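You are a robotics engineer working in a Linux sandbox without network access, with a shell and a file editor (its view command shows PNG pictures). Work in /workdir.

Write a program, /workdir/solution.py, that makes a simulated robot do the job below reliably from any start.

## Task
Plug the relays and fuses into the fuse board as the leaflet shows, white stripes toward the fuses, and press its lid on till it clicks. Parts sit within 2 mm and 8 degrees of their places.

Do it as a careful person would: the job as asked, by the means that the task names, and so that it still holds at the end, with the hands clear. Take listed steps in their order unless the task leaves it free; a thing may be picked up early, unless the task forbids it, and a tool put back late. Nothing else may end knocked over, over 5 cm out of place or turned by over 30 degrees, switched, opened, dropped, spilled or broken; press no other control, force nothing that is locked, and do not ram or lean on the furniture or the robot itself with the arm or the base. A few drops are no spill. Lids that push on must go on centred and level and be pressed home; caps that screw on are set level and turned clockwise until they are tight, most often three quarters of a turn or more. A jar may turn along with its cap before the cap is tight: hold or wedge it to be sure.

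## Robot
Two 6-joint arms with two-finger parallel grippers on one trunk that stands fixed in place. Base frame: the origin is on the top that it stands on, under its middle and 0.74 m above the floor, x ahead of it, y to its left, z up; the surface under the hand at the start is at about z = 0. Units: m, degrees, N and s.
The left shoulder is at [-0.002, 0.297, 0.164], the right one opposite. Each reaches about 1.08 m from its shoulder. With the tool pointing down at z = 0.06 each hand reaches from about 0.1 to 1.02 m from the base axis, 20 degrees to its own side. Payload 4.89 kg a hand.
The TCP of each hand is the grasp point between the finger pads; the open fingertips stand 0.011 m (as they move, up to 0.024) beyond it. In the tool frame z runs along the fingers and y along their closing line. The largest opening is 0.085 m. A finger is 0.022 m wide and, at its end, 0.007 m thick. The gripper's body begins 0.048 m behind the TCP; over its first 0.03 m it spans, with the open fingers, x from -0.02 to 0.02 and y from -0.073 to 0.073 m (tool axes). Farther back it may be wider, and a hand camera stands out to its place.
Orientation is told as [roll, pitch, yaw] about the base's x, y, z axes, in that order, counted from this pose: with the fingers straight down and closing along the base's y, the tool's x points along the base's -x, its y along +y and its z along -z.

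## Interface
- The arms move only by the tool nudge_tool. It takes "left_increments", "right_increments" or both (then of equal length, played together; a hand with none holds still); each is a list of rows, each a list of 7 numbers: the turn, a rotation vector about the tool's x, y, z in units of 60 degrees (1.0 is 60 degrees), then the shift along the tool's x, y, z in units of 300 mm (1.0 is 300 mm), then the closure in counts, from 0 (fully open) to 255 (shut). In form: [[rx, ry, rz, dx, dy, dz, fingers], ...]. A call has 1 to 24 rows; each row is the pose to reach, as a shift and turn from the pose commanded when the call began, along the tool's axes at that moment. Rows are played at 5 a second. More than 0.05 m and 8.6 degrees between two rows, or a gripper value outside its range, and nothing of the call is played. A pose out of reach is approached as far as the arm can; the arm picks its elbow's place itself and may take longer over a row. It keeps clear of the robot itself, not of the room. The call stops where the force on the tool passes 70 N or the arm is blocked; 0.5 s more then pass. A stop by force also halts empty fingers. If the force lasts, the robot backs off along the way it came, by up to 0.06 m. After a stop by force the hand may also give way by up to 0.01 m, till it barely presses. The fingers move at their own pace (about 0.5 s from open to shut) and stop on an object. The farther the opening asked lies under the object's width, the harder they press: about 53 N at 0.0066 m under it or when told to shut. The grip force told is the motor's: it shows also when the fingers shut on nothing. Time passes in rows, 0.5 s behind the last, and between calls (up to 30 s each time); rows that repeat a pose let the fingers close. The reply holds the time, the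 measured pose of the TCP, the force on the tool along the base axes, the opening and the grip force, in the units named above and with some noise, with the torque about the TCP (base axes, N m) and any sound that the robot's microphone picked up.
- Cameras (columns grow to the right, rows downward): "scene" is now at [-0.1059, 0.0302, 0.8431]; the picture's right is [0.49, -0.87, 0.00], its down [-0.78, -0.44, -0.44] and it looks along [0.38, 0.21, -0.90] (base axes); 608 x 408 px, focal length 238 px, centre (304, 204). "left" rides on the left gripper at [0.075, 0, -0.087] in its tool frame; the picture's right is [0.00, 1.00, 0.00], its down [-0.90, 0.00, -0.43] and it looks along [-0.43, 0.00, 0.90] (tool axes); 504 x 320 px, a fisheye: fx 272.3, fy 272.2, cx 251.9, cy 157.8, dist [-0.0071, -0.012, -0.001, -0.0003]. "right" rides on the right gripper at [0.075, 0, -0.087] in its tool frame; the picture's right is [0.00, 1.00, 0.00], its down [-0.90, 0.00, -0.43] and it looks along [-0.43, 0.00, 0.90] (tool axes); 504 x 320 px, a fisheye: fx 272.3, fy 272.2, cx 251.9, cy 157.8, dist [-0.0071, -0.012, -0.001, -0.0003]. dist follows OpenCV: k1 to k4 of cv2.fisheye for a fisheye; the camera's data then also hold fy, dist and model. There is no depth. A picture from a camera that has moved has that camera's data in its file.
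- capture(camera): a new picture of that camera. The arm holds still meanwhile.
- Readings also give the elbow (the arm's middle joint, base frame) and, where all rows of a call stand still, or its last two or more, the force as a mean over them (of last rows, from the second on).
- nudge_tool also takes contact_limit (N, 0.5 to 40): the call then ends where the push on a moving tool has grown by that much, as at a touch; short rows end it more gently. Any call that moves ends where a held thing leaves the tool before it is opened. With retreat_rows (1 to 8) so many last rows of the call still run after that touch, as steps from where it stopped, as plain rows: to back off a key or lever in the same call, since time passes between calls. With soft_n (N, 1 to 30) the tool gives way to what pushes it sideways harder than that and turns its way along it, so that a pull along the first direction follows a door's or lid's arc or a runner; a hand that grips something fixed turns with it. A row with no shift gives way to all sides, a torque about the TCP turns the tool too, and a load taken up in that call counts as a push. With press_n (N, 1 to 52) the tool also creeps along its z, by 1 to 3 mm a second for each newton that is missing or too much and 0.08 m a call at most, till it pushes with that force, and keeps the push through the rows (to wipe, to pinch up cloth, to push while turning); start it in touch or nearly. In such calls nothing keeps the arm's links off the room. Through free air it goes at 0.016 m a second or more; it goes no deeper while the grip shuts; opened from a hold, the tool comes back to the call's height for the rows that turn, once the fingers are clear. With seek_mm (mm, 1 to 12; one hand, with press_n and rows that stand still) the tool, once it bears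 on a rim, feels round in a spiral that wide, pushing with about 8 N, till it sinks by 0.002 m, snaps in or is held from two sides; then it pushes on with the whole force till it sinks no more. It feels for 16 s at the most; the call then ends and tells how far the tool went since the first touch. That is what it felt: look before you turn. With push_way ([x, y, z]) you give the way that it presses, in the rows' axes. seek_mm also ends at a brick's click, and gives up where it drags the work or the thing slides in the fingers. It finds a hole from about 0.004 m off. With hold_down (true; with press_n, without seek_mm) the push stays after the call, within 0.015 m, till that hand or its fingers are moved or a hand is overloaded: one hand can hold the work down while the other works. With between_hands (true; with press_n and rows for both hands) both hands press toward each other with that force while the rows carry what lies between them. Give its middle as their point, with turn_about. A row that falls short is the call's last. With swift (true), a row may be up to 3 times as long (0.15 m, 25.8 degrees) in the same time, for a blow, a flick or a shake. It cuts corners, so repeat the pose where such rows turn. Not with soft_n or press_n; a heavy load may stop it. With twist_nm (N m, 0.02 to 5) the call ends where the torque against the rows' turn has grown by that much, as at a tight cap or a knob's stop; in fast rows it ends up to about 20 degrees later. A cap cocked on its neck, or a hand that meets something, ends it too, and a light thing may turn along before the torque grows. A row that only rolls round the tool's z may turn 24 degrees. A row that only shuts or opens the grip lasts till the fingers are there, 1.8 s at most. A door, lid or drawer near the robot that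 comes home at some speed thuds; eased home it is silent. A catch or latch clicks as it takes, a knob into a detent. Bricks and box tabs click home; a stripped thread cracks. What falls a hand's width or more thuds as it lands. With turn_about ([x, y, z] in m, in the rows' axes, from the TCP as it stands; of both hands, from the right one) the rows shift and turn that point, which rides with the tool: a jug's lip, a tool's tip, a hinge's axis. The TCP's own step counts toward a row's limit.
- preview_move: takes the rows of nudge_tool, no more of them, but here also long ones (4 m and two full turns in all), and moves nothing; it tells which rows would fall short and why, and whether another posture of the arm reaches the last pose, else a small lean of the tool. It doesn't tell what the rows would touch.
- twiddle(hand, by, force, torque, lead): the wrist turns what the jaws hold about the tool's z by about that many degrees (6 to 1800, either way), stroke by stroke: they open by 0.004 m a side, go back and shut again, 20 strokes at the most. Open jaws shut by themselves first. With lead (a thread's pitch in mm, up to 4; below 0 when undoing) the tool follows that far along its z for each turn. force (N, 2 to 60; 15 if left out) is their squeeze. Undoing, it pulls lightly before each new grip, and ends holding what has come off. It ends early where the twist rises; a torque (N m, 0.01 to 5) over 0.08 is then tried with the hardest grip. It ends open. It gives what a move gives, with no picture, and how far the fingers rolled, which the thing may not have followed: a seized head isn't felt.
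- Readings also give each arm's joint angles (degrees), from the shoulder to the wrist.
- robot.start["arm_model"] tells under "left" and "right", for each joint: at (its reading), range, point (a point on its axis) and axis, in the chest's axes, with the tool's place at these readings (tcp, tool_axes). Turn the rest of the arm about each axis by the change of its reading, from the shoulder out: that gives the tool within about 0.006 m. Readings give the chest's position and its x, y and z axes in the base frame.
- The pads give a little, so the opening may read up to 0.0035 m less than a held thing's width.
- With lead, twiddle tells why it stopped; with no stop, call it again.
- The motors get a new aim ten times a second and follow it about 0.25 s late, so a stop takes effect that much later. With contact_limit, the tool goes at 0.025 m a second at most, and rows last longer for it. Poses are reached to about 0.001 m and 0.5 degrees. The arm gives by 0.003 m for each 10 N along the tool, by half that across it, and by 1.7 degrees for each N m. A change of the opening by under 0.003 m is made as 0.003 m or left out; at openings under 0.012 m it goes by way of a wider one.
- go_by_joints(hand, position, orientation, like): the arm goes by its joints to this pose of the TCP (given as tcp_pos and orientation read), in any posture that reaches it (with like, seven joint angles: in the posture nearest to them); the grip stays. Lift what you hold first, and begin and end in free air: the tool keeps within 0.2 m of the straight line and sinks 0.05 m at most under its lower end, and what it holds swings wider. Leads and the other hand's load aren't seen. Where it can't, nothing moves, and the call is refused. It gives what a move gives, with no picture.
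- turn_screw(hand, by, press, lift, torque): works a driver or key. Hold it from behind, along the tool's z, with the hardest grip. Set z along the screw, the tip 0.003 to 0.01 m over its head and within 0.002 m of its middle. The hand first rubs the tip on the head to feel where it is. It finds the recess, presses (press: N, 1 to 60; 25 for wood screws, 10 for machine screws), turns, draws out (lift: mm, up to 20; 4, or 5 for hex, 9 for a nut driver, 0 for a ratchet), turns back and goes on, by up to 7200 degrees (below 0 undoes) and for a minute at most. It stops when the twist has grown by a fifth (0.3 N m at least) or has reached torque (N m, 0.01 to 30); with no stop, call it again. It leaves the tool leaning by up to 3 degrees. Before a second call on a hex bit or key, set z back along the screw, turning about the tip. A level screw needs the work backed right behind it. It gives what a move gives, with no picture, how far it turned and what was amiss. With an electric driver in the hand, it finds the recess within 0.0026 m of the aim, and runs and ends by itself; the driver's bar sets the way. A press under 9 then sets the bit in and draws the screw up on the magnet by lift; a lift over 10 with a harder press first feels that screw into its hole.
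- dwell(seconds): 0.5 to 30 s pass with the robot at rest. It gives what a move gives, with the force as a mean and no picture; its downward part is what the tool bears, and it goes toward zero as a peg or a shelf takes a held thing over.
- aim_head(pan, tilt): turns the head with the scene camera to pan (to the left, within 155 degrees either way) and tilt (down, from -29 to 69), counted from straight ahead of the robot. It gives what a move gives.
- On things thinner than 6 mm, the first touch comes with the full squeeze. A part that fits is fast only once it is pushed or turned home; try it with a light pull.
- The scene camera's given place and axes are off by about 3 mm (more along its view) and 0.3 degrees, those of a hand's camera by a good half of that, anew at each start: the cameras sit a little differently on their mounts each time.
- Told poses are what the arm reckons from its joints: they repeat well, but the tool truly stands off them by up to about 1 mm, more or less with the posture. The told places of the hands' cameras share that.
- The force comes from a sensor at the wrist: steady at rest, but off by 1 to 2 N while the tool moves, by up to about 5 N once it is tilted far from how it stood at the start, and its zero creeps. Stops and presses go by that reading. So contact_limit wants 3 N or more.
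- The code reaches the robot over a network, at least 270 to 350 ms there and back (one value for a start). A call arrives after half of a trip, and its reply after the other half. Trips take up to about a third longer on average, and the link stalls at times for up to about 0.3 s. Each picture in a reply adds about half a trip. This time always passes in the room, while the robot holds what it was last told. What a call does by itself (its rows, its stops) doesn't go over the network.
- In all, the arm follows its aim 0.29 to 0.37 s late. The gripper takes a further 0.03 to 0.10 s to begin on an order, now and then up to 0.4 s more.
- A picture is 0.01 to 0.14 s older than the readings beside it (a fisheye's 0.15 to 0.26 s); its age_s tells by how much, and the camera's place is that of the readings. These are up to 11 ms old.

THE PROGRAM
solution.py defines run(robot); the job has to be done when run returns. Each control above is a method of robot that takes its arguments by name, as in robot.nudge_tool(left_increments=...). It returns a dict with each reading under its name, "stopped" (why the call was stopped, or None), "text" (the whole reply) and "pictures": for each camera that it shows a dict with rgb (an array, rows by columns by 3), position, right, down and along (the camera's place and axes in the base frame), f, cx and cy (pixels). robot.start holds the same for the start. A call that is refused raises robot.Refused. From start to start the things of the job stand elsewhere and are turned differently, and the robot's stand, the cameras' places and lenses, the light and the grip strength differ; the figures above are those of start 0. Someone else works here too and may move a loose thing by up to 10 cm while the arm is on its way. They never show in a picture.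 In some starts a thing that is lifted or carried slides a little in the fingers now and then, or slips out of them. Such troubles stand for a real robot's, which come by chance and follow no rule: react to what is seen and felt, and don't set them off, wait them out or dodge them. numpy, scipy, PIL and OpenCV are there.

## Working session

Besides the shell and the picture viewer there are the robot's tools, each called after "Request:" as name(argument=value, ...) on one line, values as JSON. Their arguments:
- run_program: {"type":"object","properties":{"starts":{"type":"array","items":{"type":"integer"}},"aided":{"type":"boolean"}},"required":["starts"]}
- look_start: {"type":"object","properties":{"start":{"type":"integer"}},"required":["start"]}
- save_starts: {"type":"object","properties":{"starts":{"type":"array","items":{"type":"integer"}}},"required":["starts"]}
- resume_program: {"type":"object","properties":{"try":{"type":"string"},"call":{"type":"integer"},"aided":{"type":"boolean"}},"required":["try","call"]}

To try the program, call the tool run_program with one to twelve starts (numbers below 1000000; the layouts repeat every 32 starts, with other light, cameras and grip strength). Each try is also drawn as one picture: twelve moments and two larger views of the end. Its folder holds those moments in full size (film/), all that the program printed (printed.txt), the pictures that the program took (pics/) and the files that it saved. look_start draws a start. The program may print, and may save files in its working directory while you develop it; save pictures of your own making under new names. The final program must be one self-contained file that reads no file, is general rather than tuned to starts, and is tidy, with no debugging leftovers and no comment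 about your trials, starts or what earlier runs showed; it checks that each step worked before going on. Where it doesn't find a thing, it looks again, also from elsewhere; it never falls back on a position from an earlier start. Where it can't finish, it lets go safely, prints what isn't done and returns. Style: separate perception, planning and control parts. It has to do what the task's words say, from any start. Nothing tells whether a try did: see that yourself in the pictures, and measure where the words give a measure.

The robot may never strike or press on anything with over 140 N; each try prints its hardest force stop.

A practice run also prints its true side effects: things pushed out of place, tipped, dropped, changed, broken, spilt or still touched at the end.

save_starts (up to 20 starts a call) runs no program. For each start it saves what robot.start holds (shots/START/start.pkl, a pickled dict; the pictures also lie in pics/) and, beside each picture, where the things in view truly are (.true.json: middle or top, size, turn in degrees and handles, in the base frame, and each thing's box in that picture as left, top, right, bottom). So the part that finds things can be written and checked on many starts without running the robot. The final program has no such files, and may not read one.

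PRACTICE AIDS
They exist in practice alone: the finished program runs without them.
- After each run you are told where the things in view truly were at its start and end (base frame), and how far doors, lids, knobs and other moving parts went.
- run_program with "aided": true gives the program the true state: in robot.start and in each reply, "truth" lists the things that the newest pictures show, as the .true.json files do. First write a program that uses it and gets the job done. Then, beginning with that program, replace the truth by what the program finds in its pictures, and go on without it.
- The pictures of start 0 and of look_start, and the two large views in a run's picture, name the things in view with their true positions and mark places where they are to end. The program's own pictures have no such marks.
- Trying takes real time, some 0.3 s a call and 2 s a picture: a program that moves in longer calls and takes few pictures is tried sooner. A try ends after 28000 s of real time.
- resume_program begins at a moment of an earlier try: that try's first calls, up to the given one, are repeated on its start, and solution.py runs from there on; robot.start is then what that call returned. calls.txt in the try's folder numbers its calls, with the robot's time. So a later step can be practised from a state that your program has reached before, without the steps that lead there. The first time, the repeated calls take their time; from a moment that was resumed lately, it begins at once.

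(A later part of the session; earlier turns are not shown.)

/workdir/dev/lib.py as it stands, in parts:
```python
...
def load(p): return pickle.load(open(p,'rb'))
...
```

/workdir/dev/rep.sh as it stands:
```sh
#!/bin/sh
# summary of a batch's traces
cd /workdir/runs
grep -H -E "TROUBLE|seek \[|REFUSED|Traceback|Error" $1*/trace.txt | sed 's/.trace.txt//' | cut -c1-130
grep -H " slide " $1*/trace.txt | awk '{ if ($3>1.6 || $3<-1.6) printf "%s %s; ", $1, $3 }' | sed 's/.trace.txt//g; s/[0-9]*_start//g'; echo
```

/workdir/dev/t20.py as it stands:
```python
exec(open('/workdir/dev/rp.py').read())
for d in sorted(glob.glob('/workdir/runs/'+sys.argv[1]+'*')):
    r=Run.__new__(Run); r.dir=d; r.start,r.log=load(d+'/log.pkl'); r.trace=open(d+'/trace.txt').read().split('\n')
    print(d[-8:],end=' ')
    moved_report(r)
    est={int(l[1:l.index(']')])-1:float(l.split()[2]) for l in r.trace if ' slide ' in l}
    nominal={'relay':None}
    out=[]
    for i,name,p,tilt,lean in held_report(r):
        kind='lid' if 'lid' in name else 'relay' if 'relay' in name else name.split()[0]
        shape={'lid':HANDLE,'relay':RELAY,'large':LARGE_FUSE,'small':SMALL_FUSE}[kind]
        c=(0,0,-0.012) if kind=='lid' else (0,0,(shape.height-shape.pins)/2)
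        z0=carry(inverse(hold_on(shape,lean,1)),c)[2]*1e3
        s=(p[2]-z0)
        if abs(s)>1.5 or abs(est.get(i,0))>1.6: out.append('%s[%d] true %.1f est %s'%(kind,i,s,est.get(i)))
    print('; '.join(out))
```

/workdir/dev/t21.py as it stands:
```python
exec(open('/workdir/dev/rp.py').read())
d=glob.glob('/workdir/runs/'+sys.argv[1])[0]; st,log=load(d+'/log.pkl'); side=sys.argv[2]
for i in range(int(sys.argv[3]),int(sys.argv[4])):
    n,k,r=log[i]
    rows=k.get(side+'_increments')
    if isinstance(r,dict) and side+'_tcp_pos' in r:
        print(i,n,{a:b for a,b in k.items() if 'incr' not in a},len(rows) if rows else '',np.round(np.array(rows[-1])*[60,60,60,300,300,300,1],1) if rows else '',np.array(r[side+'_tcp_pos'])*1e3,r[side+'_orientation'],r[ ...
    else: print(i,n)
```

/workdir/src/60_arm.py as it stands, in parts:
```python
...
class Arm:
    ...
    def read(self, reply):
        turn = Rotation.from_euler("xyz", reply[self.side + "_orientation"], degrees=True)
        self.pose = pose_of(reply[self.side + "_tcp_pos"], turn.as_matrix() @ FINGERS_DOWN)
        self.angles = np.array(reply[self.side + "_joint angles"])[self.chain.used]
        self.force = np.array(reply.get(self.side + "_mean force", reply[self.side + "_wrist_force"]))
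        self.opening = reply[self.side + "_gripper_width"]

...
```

Request:
run_program(starts=[48,49,50,51,64,65,66,67,68,69,70,71], aided=true)

```text
start 48: the program ran to its end; ended at 554 s after 306 calls; force stops 0; side effects: none; picture: runs/023_start48/film.png
truly, at the start (base frame, m): large blue fuse middle [0.054, -0.215, 0.022], turned -74.0 degrees; large yellow fuse middle [0.102, -0.162, 0.022], turned -74.0 degrees; large red fuse middle [0.034, -0.142, 0.022], turned -74.0 degrees; large green fuse middle [0.122, -0.236, 0.022], turned -74.0 degrees; large orange fuse middle [0.044, -0.179, 0.022], turned -74.0 degrees; small yellow fuse middle [0.112, -0.199, 0.021], turned -74.0 degrees; small blue fuse middle [0.091, -0.126, 0.021], turned -74.0 degrees; black relay middle [0.014, 0.174, 0.026], turned -103.0 degrees; grey relay middle [0.086, 0.219, 0.026], turned -103.0 degrees; green relay middle [0.027, 0.232, 0.026], turned -103.0 degrees; black relay middle [0.072, 0.161, 0.026], turned -103.0 degrees; clear lid middle [0.211, 0.245, 0.032], turned -96.0 degrees; fuse board leaflet middle [0.47, 0.132, 0.133], turned -93.0 degrees; fuse block middle [0.078, -0.189, 0.009], turned -74.0 degrees
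truly, at the end (base frame, m): large blue fuse middle [0.157, 0.072, 0.044], turned -90.0 degrees; large yellow fuse middle [0.157, 0.049, 0.045], turned -90.0 degrees; large red fuse middle [0.157, 0.026, 0.044], turned -90.0 degrees; large green fuse middle [0.157, 0.003, 0.044], turned -90.0 degrees; large orange fuse middle [0.157, -0.02, 0.045], turned -90.0 degrees; small yellow fuse middle [0.157, -0.041, 0.043], turned -90.0 degrees; small red fuse middle [0.157, -0.06, 0.043], turned -90.0 degrees; small blue fuse middle [0.157, -0.079, 0.043], turned -90.0 degrees; black relay middle [0.207, 0.066, 0.048], turned -90.0 degrees; grey relay middle [0.207, 0.022, 0.048], turned -90.0 degrees; green relay middle [0.207, -0.022, 0.048], turned -90.0 degrees; black relay middle [0.207, -0.066, 0.048], turned -90.0 degrees; clear lid middle [0.18, 0.0, 0.064], turned -90.0 degrees

start 49: the program ran to its end; ended at 558 s after 309 calls; force stops 0; side effects: none; picture: runs/023_start49/film.png
truly, at the start (base frame, m): large blue fuse middle [0.054, -0.21, 0.022], turned -57.0 degrees; large yellow fuse middle [0.084, -0.146, 0.022], turned -57.0 degrees; large red fuse middle [0.013, -0.147, 0.022], turned -57.0 degrees; large green fuse middle [0.125, -0.21, 0.022], turned -57.0 degrees; large orange fuse middle [0.033, -0.178, 0.022], turned -57.0 degrees; small yellow fuse middle [0.104, -0.178, 0.021], turned -57.0 degrees; small red fuse middle [0.075, -0.242, 0.021], turned -57.0 degrees; small blue fuse middle [0.063, -0.114, 0.021], turned -57.0 degrees; black relay middle [0.047, 0.127, 0.026], turned -105.0 degrees; grey relay middle [0.121, 0.169, 0.026], turned -105.0 degrees; green relay middle [0.063, 0.185, 0.026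], turned -105.0 degrees; black relay middle [0.105, 0.111, 0.026], turned -105.0 degrees; clear lid middle [0.249, 0.204, 0.032], turned -84.0 degrees; fuse board leaflet middle [0.476, -0.071, 0.133], turned -87.0 degrees
truly, at the end (base frame, m): large blue fuse middle [0.157, 0.022, 0.045], turned -90.0 degrees; large yellow fuse middle [0.157, -0.001, 0.044], turned -90.0 degrees; large red fuse middle [0.157, -0.024, 0.044], turned -90.0 degrees; large green fuse middle [0.157, -0.047, 0.045], turned -90.0 degrees; large orange fuse middle [0.157, -0.07, 0.045], turned -90.0 degrees; small yellow fuse middle [0.157, -0.091, 0.043], turned -90.0 degrees; small red fuse middle [0.157, -0.11, 0.043], turned -90.0 degrees; small blue fuse middle [0.157, -0.129, 0.043], turned -90.0 degrees; black relay middle [0.207, -0.116, 0.048], turned -90.0 degrees; grey relay middle [0.207, -0.028, 0.048], turned -90.0 degrees; green relay middle [0.207, -0.072, 0.048], turned -90.0 degrees; black relay middle [0.207, 0.016, 0.048], turned -90.0 degrees; clear lid middle [0.18, -0.05, 0.064], turned -90.0 degrees

start 50: the program ran to its end; ended at 573 s after 305 calls; force stops 0; side effects: none; picture: runs/023_start50/film.png
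truly, at the start (base frame, m): large blue fuse middle [0.171, -0.28, 0.022], turned -104.0 degrees; large yellow fuse middle [0.239, -0.257, 0.022], turned -104.0 degrees; large red fuse middle [0.189, -0.206, 0.022], turned -104.0 degrees; large green fuse middle [0.221, -0.331, 0.022], turned -104.0 degrees; large orange fuse middle [0.18, -0.243, 0.022], turned -104.0 degrees; small yellow fuse middle [0.23, -0.294, 0.021], turned -104.0 degrees; small red fuse middle [0.162, -0.317, 0.021], turned -104.0 degrees; small blue fuse middle [0.247, -0.22, 0.021], turned -104.0 degrees; black relay middle [0.079, 0.212, 0.026], turned -70.0 degrees; grey relay middle [0.114, 0.289, 0.026], turned -70.0 degrees; green relay middle [0.058, 0.268, 0.026], turned -70.0 degrees; black relay middle [0.135, 0.233, 0.026], turned -70.0 degrees; clear lid middle [0.255, 0.217, 0.032], turned -95.0 degrees; fuse board leaflet middle [0.487, 0.091, 0.133], turned -102.0 degrees; fuse block middle [0.205, -0.268, 0.009], turned -104.0 degrees
truly, at the end (base frame, m): large blue fuse middle [0.157, 0.072, 0.045], turned -90.0 degrees; large yellow fuse middle [0.157, 0.049, 0.044], turned -90.0 degrees; large red fuse middle [0.157, 0.026, 0.044], turned -90.0 degrees; large green fuse middle [0.157, 0.003, 0.044], turned -90.0 degrees; large orange fuse middle [0.157, -0.02, 0.045], turned -90.0 degrees; small yellow fuse middle [0.157, -0.041, 0.043], turned -90.0 degrees; small red fuse middle [0.157, -0.06, 0.043], turned -90.0 degrees; small blue fuse middle [0.157, -0.079, 0.043], turned -90.0 degrees; black relay middle [0.207, 0.066, 0.048], turned -90.0 degrees; grey relay middle [0.207, 0.022, 0.048], turned -90.0 degrees; green relay middle [0.207, -0.022, 0.048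], turned -90.0 degrees; black relay middle [0.207, -0.066, 0.048], turned -90.0 degrees; clear lid middle [0.18, 0.0, 0.064], turned -90.0 degrees

start 51: the program ran to its end; ended at 634 s after 329 calls; force stops 0; side effects: none; picture: runs/023_start51/film.png
truly, at the start (base frame, m): large blue fuse middle [0.027, -0.258, 0.022], turned -90.0 degrees; large yellow fuse middle [0.087, -0.219, 0.022], turned -90.0 degrees; large red fuse middle [0.027, -0.182, 0.022], turned -90.0 degrees; large green fuse middle [0.087, -0.295, 0.022], turned -90.0 degrees; large orange fuse middle [0.027, -0.22, 0.022], turned -90.0 degrees; small yellow fuse middle [0.087, -0.257, 0.021], turned -90.0 degrees; small red fuse middle [0.027, -0.296, 0.021], turned -90.0 degrees; small blue fuse middle [0.087, -0.181, 0.021], turned -90.0 degrees; black relay middle [0.049, 0.214, 0.026], turned -73.0 degrees; grey relay middle [0.089, 0.289, 0.026], turned -73.0 degrees; green relay middle [0.031, 0.271, 0.026], turned -73.0 degrees; black relay middle [0.106, 0.231, 0.026], turned -73.0 degrees; clear lid middle [0.222, 0.215, 0.032], turned -94.0 degrees; fuse board leaflet middle [0.427, 0.074, 0.133], turned -90.0 degrees; fuse block middle [0.057, -0.238, 0.009], turned -90.0 degrees
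truly, at the end (base frame, m): large blue fuse middle [0.157, 0.072, 0.045], turned -90.0 degrees; large yellow fuse middle [0.157, 0.049, 0.045], turned -90.0 degrees; large red fuse middle [0.157, 0.026, 0.045], turned -90.0 degrees; large green fuse middle [0.157, 0.003, 0.045], turned -90.0 degrees; large orange fuse middle [0.157, -0.02, 0.044], turned -90.0 degrees; small yellow fuse middle [0.157, -0.041, 0.043], turned -90.0 degrees; small red fuse middle [0.157, -0.06, 0.043], turned -90.0 degrees; small blue fuse middle [0.157, -0.079, 0.043], turned -90.0 degrees; black relay middle [0.207, 0.066, 0.048], turned -90.0 degrees; grey relay middle [0.207, 0.022, 0.048], turned -90.0 degrees; green relay middle [0.207, -0.022, 0.048], turned -90.0 degrees; black relay middle [0.207, -0.066, 0.048], turned -90.0 degrees; clear lid middle [0.18, 0.0, 0.064], turned -90.0 degrees

start 64: the program ran to its end; ended at 580 s after 314 calls; force stops 0; side effects: none; picture: runs/023_start64/film.png
truly, at the start (base frame, m): large blue fuse middle [0.055, -0.226, 0.022], turned -101.0 degrees; large yellow fuse middle [0.121, -0.2, 0.022], turned -101.0 degrees; large red fuse middle [0.069, -0.151, 0.022], turned -101.0 degrees; large green fuse middle [0.107, -0.274, 0.022], turned -101.0 degrees; large orange fuse middle [0.062, -0.189, 0.022], turned -101.0 degrees; small yellow fuse middle [0.114, -0.237, 0.021], turned -101.0 degrees; small red fuse middle [0.048, -0.263, 0.021], turned -101.0 degrees; small blue fuse middle [0.128, -0.162, 0.021], turned -101.0 degrees; black relay middle [0.007, 0.144, 0.026], turned -112.0 degrees; grey relay middle [0.085, 0.178, 0.026], turned -112.0 degrees; green relay middle [0.03, 0.2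, 0.026], turned -112.0 degrees; black relay middle [0.063, 0.122, 0.026], turned -112.0 degrees; clear lid middle [0.227, 0.295, 0.032], turned -69.0 degrees; fuse board leaflet middle [0.484, -0.039, 0.133], turned -84.0 degrees
truly, at the end (base frame, m): large blue fuse middle [0.157, 0.072, 0.045], turned -90.0 degrees; large yellow fuse middle [0.157, 0.049, 0.044], turned -90.0 degrees; large red fuse middle [0.157, 0.026, 0.045], turned -90.0 degrees; large green fuse middle [0.157, 0.003, 0.044], turned -90.0 degrees; large orange fuse middle [0.157, -0.02, 0.045], turned -90.0 degrees; small yellow fuse middle [0.157, -0.041, 0.043], turned -90.0 degrees; small red fuse middle [0.157, -0.06, 0.043], turned -90.0 degrees; small blue fuse middle [0.157, -0.079, 0.043], turned -90.0 degrees; black relay middle [0.207, 0.066, 0.048], turned -90.0 degrees; grey relay middle [0.207, 0.022, 0.048], turned -90.0 degrees; green relay middle [0.207, -0.022, 0.048], turned -90.0 degrees; black relay middle [0.207, -0.066, 0.048], turned -90.0 degrees; clear lid middle [0.18, 0.0, 0.064], turned -90.0 degrees

start 65: the program ran to its end; ended at 583 s after 306 calls; force stops 0; side effects: none; picture: runs/023_start65/film.png
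truly, at the start (base frame, m): large blue fuse middle [0.207, -0.232, 0.022], turned -83.0 degrees; large yellow fuse middle [0.262, -0.187, 0.022], turned -83.0 degrees; large red fuse middle [0.198, -0.157, 0.022], turned -83.0 degrees; large green fuse middle [0.271, -0.262, 0.022], turned -83.0 degrees; large orange fuse middle [0.202, -0.194, 0.022], turned -83.0 degrees; small yellow fuse middle [0.267, -0.225, 0.021], turned -83.0 degrees; small red fuse middle [0.212, -0.27, 0.021], turned -83.0 degrees; small blue fuse middle [0.257, -0.149, 0.021], turned -83.0 degrees; black relay middle [0.01, 0.169, 0.026], turned -87.0 degrees; grey relay middle [0.067, 0.232, 0.026], turned -87.0 degrees; green relay middle [0.007, 0.229, 0.026], turned -87.0 degrees; black relay middle [0.07, 0.172, 0.026], turned -87.0 degrees; clear lid middle [0.212, 0.261, 0.032], turned -68.0 degrees; fuse board leaflet middle [0.463, -0.025, 0.133], turned -103.0 degrees; fuse block middle [0.235, -0.209, 0.009], turned -83.0 degrees
truly, at the end (base frame, m): large blue fuse middle [0.157, 0.072, 0.044], turned -90.0 degrees; large yellow fuse middle [0.157, 0.049, 0.044], turned -90.0 degrees; large red fuse middle [0.157, 0.026, 0.044], turned -90.0 degrees; large green fuse middle [0.157, 0.003, 0.045], turned -90.0 degrees; large orange fuse middle [0.157, -0.02, 0.045], turned -90.0 degrees; small yellow fuse middle [0.157, -0.041, 0.043], turned -90.0 degrees; small red fuse middle [0.157, -0.06, 0.043], turned -90.0 degrees; small blue fuse middle [0.157, -0.079, 0.043], turned -90.0 degrees; black relay middle [0.207, 0.066, 0.048], turned -90.0 degrees; grey relay middle [0.207, 0.022, 0.048], turned -90.0 degrees; green relay middle [0.207, -0.022, 0.048], turned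 -90.0 degrees; black relay middle [0.207, -0.066, 0.048], turned -90.0 degrees; clear lid middle [0.18, 0.0, 0.064], turned -90.0 degrees

start 66: the program ran to its end; ended at 590 s after 319 calls; force stops 0; side effects: none; picture: runs/023_start66/film.png
truly, at the start (base frame, m): large blue fuse middle [0.012, -0.172, 0.022], turned -100.0 degrees; large yellow fuse middle [0.078, -0.145, 0.022], turned -100.0 degrees; large red fuse middle [0.025, -0.098, 0.022], turned -100.0 degrees; large green fuse middle [0.065, -0.22, 0.022], turned -100.0 degrees; large orange fuse middle [0.019, -0.135, 0.022], turned -100.0 degrees; small blue fuse middle [0.084, -0.107, 0.021], turned -100.0 degrees; black relay middle [0.078, 0.106, 0.026], turned -88.0 degrees; grey relay middle [0.136, 0.168, 0.026], turned -88.0 degrees; green relay middle [0.076, 0.166, 0.026], turned -88.0 degrees; black relay middle [0.138, 0.108, 0.026], turned -88.0 degrees; clear lid middle [0.334, 0.184, 0.032], turned -93.0 degrees; fuse board leaflet middle [0.407, -0.148, 0.133], turned -94.0 degrees
truly, at the end (base frame, m): large blue fuse middle [0.157, 0.022, 0.045], turned -90.0 degrees; large yellow fuse middle [0.157, -0.001, 0.045], turned -90.0 degrees; large red fuse middle [0.157, -0.024, 0.045], turned -90.0 degrees; large green fuse middle [0.157, -0.047, 0.045], turned -90.0 degrees; large orange fuse middle [0.157, -0.07, 0.045], turned -90.0 degrees; small yellow fuse middle [0.157, -0.091, 0.043], turned -90.0 degrees; small red fuse middle [0.157, -0.11, 0.043], turned -90.0 degrees; small blue fuse middle [0.157, -0.129, 0.043], turned -90.0 degrees; black relay middle [0.207, 0.016, 0.048], turned -90.0 degrees; grey relay middle [0.207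, -0.028, 0.048], turned -90.0 degrees; green relay middle [0.207, -0.072, 0.048], turned -90.0 degrees; black relay middle [0.207, -0.116, 0.048], turned -90.0 degrees; clear lid middle [0.18, -0.05, 0.064], turned -90.0 degrees

start 67: the program ran to its end; ended at 688 s after 345 calls; force stops 0; side effects: none; picture: runs/023_start67/film.png
truly, at the start (base frame, m): large blue fuse middle [0.226, -0.232, 0.022], turned -73.0 degrees; large yellow fuse middle [0.272, -0.178, 0.022], turned -73.0 degrees; large red fuse middle [0.204, -0.16, 0.022], turned -73.0 degrees; large green fuse middle [0.294, -0.251, 0.022], turned -73.0 degrees; large orange fuse middle [0.215, -0.196, 0.022], turned -73.0 degrees; small yellow fuse middle [0.283, -0.215, 0.021], turned -73.0 degrees; small red fuse middle [0.237, -0.269, 0.021], turned -73.0 degrees; small blue fuse middle [0.261, -0.142, 0.021], turned -73.0 degrees; black relay middle [0.007, 0.2, 0.026], turned -97.0 degrees; grey relay middle [0.074, 0.252, 0.026], turned -97.0 degrees; green relay middle [0.014, 0.26, 0.026], turned -97.0 degrees; black relay middle [0.066, 0.193, 0.026], turned -97.0 degrees; clear lid middle [0.231, 0.229, 0.032], turned -88.0 degrees; fuse board leaflet middle [0.466, 0.042, 0.133], turned -85.0 degrees; fuse block middle [0.249, -0.205, 0.009], turned -73.0 degrees
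truly, at the end (base frame, m): large blue fuse middle [0.157, 0.072, 0.044], turned -90.0 degrees; large yellow fuse middle [0.157, 0.049, 0.044], turned -90.0 degrees; large red fuse middle [0.157, 0.026, 0.045], turned -90.0 degrees; large green fuse middle [0.157, 0.003, 0.044], turned -90.0 degrees; large orange fuse middle [0.157, -0.02, 0.044], turned -90.0 degrees; small yellow fuse middle [0.157, -0.041, 0.043], turned -90.0 degrees; small red fuse middle [0.157, -0.06, 0.043], turned -90.0 degrees; small blue fuse middle [0.157, -0.079, 0.043], turned -90.0 degrees; black relay middle [0.207, 0.066, 0.048], turned -90.0 degrees; grey relay middle [0.207, 0.022, 0.048], turned -90.0 degrees; green relay middle [0.207, -0.022, 0.048], turned -90.0 degrees; black relay middle [0.207, -0.066, 0.048], turned -90.0 degrees; clear lid middle [0.18, 0.0, 0.064], turned -90.0 degrees

start 68: the program ran to its end; ended at 574 s after 306 calls; force stops 0; side effects: none; picture: runs/023_start68/film.png
truly, at the start (base frame, m): large blue fuse middle [0.026, -0.198, 0.022], turned -108.0 degrees; large yellow fuse middle [0.095, -0.181, 0.022], turned -108.0 degrees; large red fuse middle [0.05, -0.126, 0.022], turned -108.0 degrees; large green fuse middle [0.071, -0.253, 0.022], turned -108.0 degrees; large orange fuse middle [0.038, -0.162, 0.022], turned -108.0 degrees; small yellow fuse middle [0.083, -0.217, 0.021], turned -108.0 degrees; small blue fuse middle [0.107, -0.145, 0.021], turned -108.0 degrees; black relay middle [0.047, 0.125, 0.026], turned -86.0 degrees; grey relay middle [0.102, 0.189, 0.026], turned -86.0 degrees; green relay middle [0.042, 0.185, 0.026], turned -86.0 degrees; black relay middle [0.107, 0.129, 0.026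], turned -86.0 degrees; clear lid middle [0.286, 0.224, 0.032], turned -97.0 degrees; fuse board leaflet middle [0.501, -0.096, 0.133], turned -82.0 degrees
truly, at the end (base frame, m): large blue fuse middle [0.157, 0.072, 0.045], turned -90.0 degrees; large yellow fuse middle [0.157, 0.049, 0.044], turned -90.0 degrees; large red fuse middle [0.157, 0.026, 0.045], turned -90.0 degrees; large green fuse middle [0.157, 0.003, 0.044], turned -90.0 degrees; large orange fuse middle [0.157, -0.02, 0.045], turned -90.0 degrees; small yellow fuse middle [0.157, -0.041, 0.043], turned -90.0 degrees; small red fuse middle [0.157, -0.06, 0.043], turned -90.0 degrees; small blue fuse middle [0.157, -0.079, 0.043], turned -90.0 degrees; black relay middle [0.207, 0.066, 0.048], turned -90.0 degrees; grey relay middle [0.207, 0.022, 0.048], turned -90.0 degrees; green relay middle [0.207, -0.022, 0.048], turned -90.0 degrees; black relay middle [0.207, -0.066, 0.048], turned -90.0 degrees; clear lid middle [0.18, 0.0, 0.064], turned -90.0 degrees

start 69: the program ran to its end; ended at 599 s after 309 calls; force stops 0; side effects: none; picture: runs/023_start69/film.png
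truly, at the start (base frame, m): large blue fuse middle [0.043, -0.202, 0.022], turned -127.0 degrees; large yellow fuse middle [0.114, -0.208, 0.022], turned -127.0 degrees; large red fuse middle [0.09, -0.142, 0.022], turned -127.0 degrees; large orange fuse middle [0.066, -0.172, 0.022], turned -127.0 degrees; small blue fuse middle [0.137, -0.178, 0.021], turned -127.0 degrees; black relay middle [0.017, 0.198, 0.026], turned -113.0 degrees; grey relay middle [0.096, 0.23, 0.026], turned -113.0 degrees; green relay middle [0.041, 0.253, 0.026], turned -113.0 degrees; black relay middle [0.072, 0.174, 0.026], turned -113.0 degrees; clear lid middle [0.228, 0.231, 0.032], turned -89.0 degrees; fuse board leaflet middle [0.457, 0.031, 0.133], turned -100.0 degrees
truly, at the end (base frame, m): large blue fuse middle [0.157, 0.072, 0.044], turned -90.0 degrees; large yellow fuse middle [0.157, 0.049, 0.044], turned -90.0 degrees; large red fuse middle [0.157, 0.026, 0.044], turned -90.0 degrees; large green fuse middle [0.157, 0.003, 0.045], turned -90.0 degrees; large orange fuse middle [0.157, -0.02, 0.045], turned -90.0 degrees; small yellow fuse middle [0.157, -0.041, 0.043], turned -90.0 degrees; small red fuse middle [0.157, -0.06, 0.043], turned -90.0 degrees; small blue fuse middle [0.157, -0.079, 0.043], turned -90.0 degrees; black relay middle [0.207, 0.066, 0.048], turned -90.0 degrees; grey relay middle [0.207, 0.022, 0.048], turned -90.0 degrees; green relay middle [0.207, -0.022, 0.048], turned -91.0 degrees; black relay middle [0.207, -0.066, 0.048], turned -90.0 degrees; clear lid middle [0.18, 0.0, 0.064], turned -90.0 degrees

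start 70: the program ran to its end; ended at 604 s after 321 calls; force stops 0; side effects: none; picture: runs/023_start70/film.png
truly, at the start (base frame, m): large blue fuse middle [0.018, -0.201, 0.022], turned -94.0 degrees; large yellow fuse middle [0.081, -0.167, 0.022], turned -94.0 degrees; large red fuse middle [0.023, -0.126, 0.022], turned -94.0 degrees; large green fuse middle [0.076, -0.243, 0.022], turned -94.0 degrees; large orange fuse middle [0.021, -0.164, 0.022], turned -94.0 degrees; small blue fuse middle [0.083, -0.129, 0.021], turned -94.0 degrees; black relay middle [0.008, 0.147, 0.026], turned -92.0 degrees; grey relay middle [0.07, 0.205, 0.026], turned -92.0 degrees; green relay middle [0.01, 0.207, 0.026], turned -92.0 degrees; black relay middle [0.068, 0.145, 0.026], turned -92.0 degrees; clear lid middle [0.238, 0.193, 0.032], turned -88.0 degrees; fuse board leaflet middle [0.433, -0.073, 0.133], turned -96.0 degrees
truly, at the end (base frame, m): large blue fuse middle [0.157, 0.022, 0.045], turned -90.0 degrees; large yellow fuse middle [0.157, -0.001, 0.045], turned -90.0 degrees; large red fuse middle [0.157, -0.024, 0.044], turned -90.0 degrees; large green fuse middle [0.157, -0.047, 0.044], turned -90.0 degrees; large orange fuse middle [0.157, -0.07, 0.044], turned -90.0 degrees; small yellow fuse middle [0.157, -0.091, 0.043], turned -90.0 degrees; small red fuse middle [0.157, -0.11, 0.043], turned -90.0 degrees; small blue fuse middle [0.157, -0.129, 0.043], turned -90.0 degrees; black relay middle [0.207, 0.016, 0.048], turned -90.0 degrees; grey relay middle [0.207, -0.028, 0.048], turned -90.0 degrees; green relay middle [0.207, -0.072, 0.048], turned -90.0 degrees; black relay middle [0.207, -0.116, 0.048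], turned -90.0 degrees; clear lid middle [0.18, -0.05, 0.064], turned -90.0 degrees

start 71: the program ran to its end; ended at 608 s after 312 calls; force stops 0; side effects: none; picture: runs/023_start71/film.png
truly, at the start (base frame, m): large blue fuse middle [0.052, -0.191, 0.022], turned -69.0 degrees; large yellow fuse middle [0.094, -0.134, 0.022], turned -69.0 degrees; large red fuse middle [0.025, -0.12, 0.022], turned -69.0 degrees; large green fuse middle [0.121, -0.205, 0.022], turned -69.0 degrees; large orange fuse middle [0.038, -0.155, 0.022], turned -69.0 degrees; small yellow fuse middle [0.108, -0.169, 0.021], turned -69.0 degrees; black relay middle [0.076, 0.198, 0.026], turned -56.0 degrees; grey relay middle [0.092, 0.281, 0.026], turned -56.0 degrees; green relay middle [0.042, 0.248, 0.026], turned -56.0 degrees; black relay middle [0.126, 0.232, 0.026], turned -56.0 degrees; clear lid middle [0.257, 0.258, 0.032], turned -95.0 degrees; fuse board leaflet middle [0.494, -0.093, 0.133], turned -90.0 degrees
truly, at the end (base frame, m): large blue fuse middle [0.157, 0.072, 0.045], turned -90.0 degrees; large yellow fuse middle [0.157, 0.049, 0.044], turned -90.0 degrees; large red fuse middle [0.157, 0.026, 0.044], turned -90.0 degrees; large green fuse middle [0.157, 0.003, 0.044], turned -90.0 degrees; large orange fuse middle [0.157, -0.02, 0.044], turned -90.0 degrees; small yellow fuse middle [0.157, -0.041, 0.043], turned -90.0 degrees; small red fuse middle [0.157, -0.06, 0.043], turned -90.0 degrees; small blue fuse middle [0.157, -0.079, 0.043], turned -90.0 degrees; black relay middle [0.207, 0.066, 0.048], turned -90.0 degrees; grey relay middle [0.207, 0.022, 0.048], turned -90.0 degrees; green relay middle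 [0.207, -0.022, 0.048], turned -90.0 degrees; black relay middle [0.207, -0.066, 0.048], turned -90.0 degrees; clear lid middle [0.18, 0.0, 0.064], turned -90.0 degrees
```

```bash
cd /workdir && dev/rep.sh 023; python dev/t20.py 023; df -h /workdir | tail -1
```

```text
023_start51:[66] seek [207.5  23.5  73.2] [-0.58 -0.07 10.3 ] True
023_start67:[301] seek [180.   -0.2 108.9] [-0.96  1.31  6.6 ] False
023_start67:[301] TROUBLE it does not find its way in
51:[61] 2.500; 65:[136] 4.500; 66:[95] 3.500; 66:[307] 2.500; 67:[93] 3.000; 67:[305] 9.500; 68:[295] 2.500; 
_start48 
_start49 
_start50 
_start51 relay[60] true -0.7 est 2.5
_start64 
_start65 large[135] true 4.4 est 4.5
_start66 relay[94] true 2.6 est 3.5; lid[306] true 3.2 est 2.5
_start67   moved 315 clear lid (array([0.231, 0.229, 0.035]), -88.0, 304) [0.231 0.229 0.032] -88.0
relay[92] true 1.6 est 3.0; lid[304] true 9.1 est 9.5
_start68 lid[294] true 2.3 est 2.5
_start69 
_start70 
_start71 
/dev/vda        252G  3.6G   78G   5% /
```

```bash
cd /workdir && sed -n '/step the lid/,$p' runs/023_start67/trace.txt | grep -v -E "sweep|box" | cut -c1-220; python dev/t21.py 023_start67 right 288 312 | cut -c1-230; python - <<'E'
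exec(open('/workdir/dev/rp.py').read())
st,log=load('/workdir/runs/023_start67/log.pkl')
for i in range(286,325):
    n,k,r=log[i]
    if n=='capture': print(i,[(t['centre'],t.get('tilt'),t['yaw']) for t in r['truth'] if 'lid' in t['name']])
E
```

```text
[278] step the lid
[286] locate [231.19 229.01] 1.949 0.809
[287] hold lid 0.0000 90.000
[290] measure lid [ 0.01 -0.12  0.   -0.    0.   -0.11] 0.913 0.780
[291] settle [ 0.4  -0.21 -0.1 ]
[296] slide 1.000 0.611
[297] settle [ 0.05 -0.03 -0.1 ]
[298] push 12 -2.700 [-1.91  0.33  3.43] False
[299] push 22 -0.200 [-2.98 -2.54 18.89] False
[301] REPLY nudge_tool stopped in row 2 (right hand): it sank and bears again, or is held from two sides; the commanded pose is now the measured one ['stopped in row 2 (right hand): it sank and bears again, or is held fr
[301] seek [180.   -0.2 108.9] [-0.96  1.31  6.6 ] False
[301] TROUBLE it does not find its way in
[305] slide 9.500 0.779
[306] push 2 -0.200 [ 0.23 -0.24  1.09] False
[324] locate [230.74 228.67] 1.812 0.791
[325] hold lid 0.0000 90.000
[328] measure lid [ 0.06 -0.09  0.   -0.    0.   -0.04] 0.955 0.805
[329] settle [-0.3   0.09 -0.01]
[334] slide 0.500 0.592
[335] settle [ 0.05 -0.35 -0.4 ]
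[336] push 12 -4.000 [ 0.38  0.35 -1.28] False
[337] push 18 1.500 [-3.27 -2.51 21.34] False
[338] push 28 0.400 [-4.39 -8.21 27.64] True
[342] measure lid [-0.26  0.15  0.    0.   -0.    0.06] 0.636 0.572
[342] step parking the arm
real 2041 s
288 nudge_tool {} 5 [  0.    0.1  23.1  21.1   7.   46.5 189. ] [230.9 229.1  98.1] [0.2, -0.2, 91.7] [-0.1, 0.3, -0.5] 0.0224 
289 capture
290 nudge_tool {'contact_limit': 6} 3 [  0.1   0.1   0.    0.2  -0.1  26.2 189. ] [230.8 229.1  71.6] [0.2, -0.2, 91.8] [0.3, -0.3, 0.1] 0.0224 
291 nudge_tool {} 3 [  0.   0.   0.   0.   0.   0. 255.] [230.7 229.1  71.7] [-0.3, -0.2, 91.8] [0.0, -0.2, -0.3] 0.01 
292 nudge_tool {} 4 [  0.   0.   0.  -0.   0.  -6. 255.] [230.8 228.8  77.2] [-0.3, -0.2, 91.8] [0.0, 0.0, -1.6] 0.01 
293 preview_move
294 nudge_tool {} 11 [ -0.1  -0.2   2.  227.2  57.8 -69.6 255. ] [180.1   0.2 147.3] [0.1, 0.0, 89.8] [-0.3, 0.1, -1.3] 0.01 
295 capture
296 nudge_tool {} 7 [  0.   -0.1   0.    0.2  -0.1  33.2 255. ] [180.3  -0.1 113.7] [0.1, -0.4, 89.8] [0.0, -0.3, -0.8] 0.01 
297 nudge_tool {} 6 [  0.    0.    0.    0.   -0.    6.5 255. ] [180.5  -0.1 108.9] [0.0, -0.3, 89.9] [-1.2, -0.2, 3.4] 0.01 
298 nudge_tool {} 6 [  0.    0.    0.    0.   -0.    6.4 255. ] [180.5   0.4 108.7] [0.1, -0.3, 89.9] [-3.1, -2.4, 18.8] 0.01 
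299 nudge_tool {} 3 [  0.    0.    0.   -0.    0.   -7.9 255. ] [180.4  -0.3 108.9] [0.1, -0.3, 89.8] [-0.2, 0.3, -0.2] 0.01 
300 nudge_tool {'press_n': 25, 'seek_mm': 4, 'push_way': [0.005352684601744113, -0.0010238249705359752, 0.9999851501647331]} 2 [  0.   0.   0.   0.   0.   0. 255.] [180.   -0.2 108.9] [0.1, -0.3, 89.7] [-0.2, 0.5, 0.3] 0.01 stoppe
301 nudge_tool {} 9 [  0.    0.    0.   -0.1   0.  -25.  255. ] [179.7  -0.4 133.7] [0.1, -0.3, 89.7] [0.2, 0.3, -2.0] 0.01 
302 preview_move
303 nudge_tool {} 11 [   0.1    0.1   -2.1 -229.4  -50.2   51.4  255. ] [230.7 228.7  83.6] [-0.1, -0.1, 92.0] [0.1, 0.1, -1.3] 0.01 
304 capture
305 nudge_tool {} 4 [  0.    0.    0.    0.    0.    3.2 255. ] [230.8 228.9  80.9] [0.0, -0.3, 92.0] [-0.1, -0.2, 1.0] 0.01 
306 nudge_tool {} 3 [  0.    0.    0.   -0.   -0.   -0.5 255. ] [230.7 228.9  80.9] [0.0, -0.3, 92.0] [0.2, 0.0, 0.1] 0.01 
307 nudge_tool {} 3 [  0.   0.   0.   0.   0.   0. 201.] [230.7 228.9  80.9] [0.0, -0.3, 92.0] [0.2, -0.1, 0.1] 0.0181 
308 nudge_tool {} 6 [  0.    0.    0.   -0.1  -0.  -30.  201. ] [230.7 229.4 110.7] [0.0, -0.3, 92.0] [-0.3, 0.0, -0.7] 0.0181 
309 nudge_tool {} 3 [  0.    0.    0.    0.    0.    0.  182.7] [230.7 229.4 110.6] [0.0, -0.3, 92.0] [-0.1, 0.2, -0.6] 0.024 
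310 nudge_tool {} 7 [  0.    0.    0.   -0.1  -0.  -40.  182.7] [231.3 229.1 150.6] [0.0, -0.3, 92.0] [-0.2, 0.5, -0.4] 0.024 
311 preview_move
289 [([0.231, 0.229, 0.032], 0, -88.0)]
295 [([0.18, 0.0, 0.107], 0, -90.0)]
304 [([0.231, 0.229, 0.035], 0, -88.0)]
315 [([0.231, 0.229, 0.032], 0, -88.0)]
320 [([0.231, 0.229, 0.032], 0, -88.0)]
323 [([0.231, 0.229, 0.032], 0, -88.0)]
```

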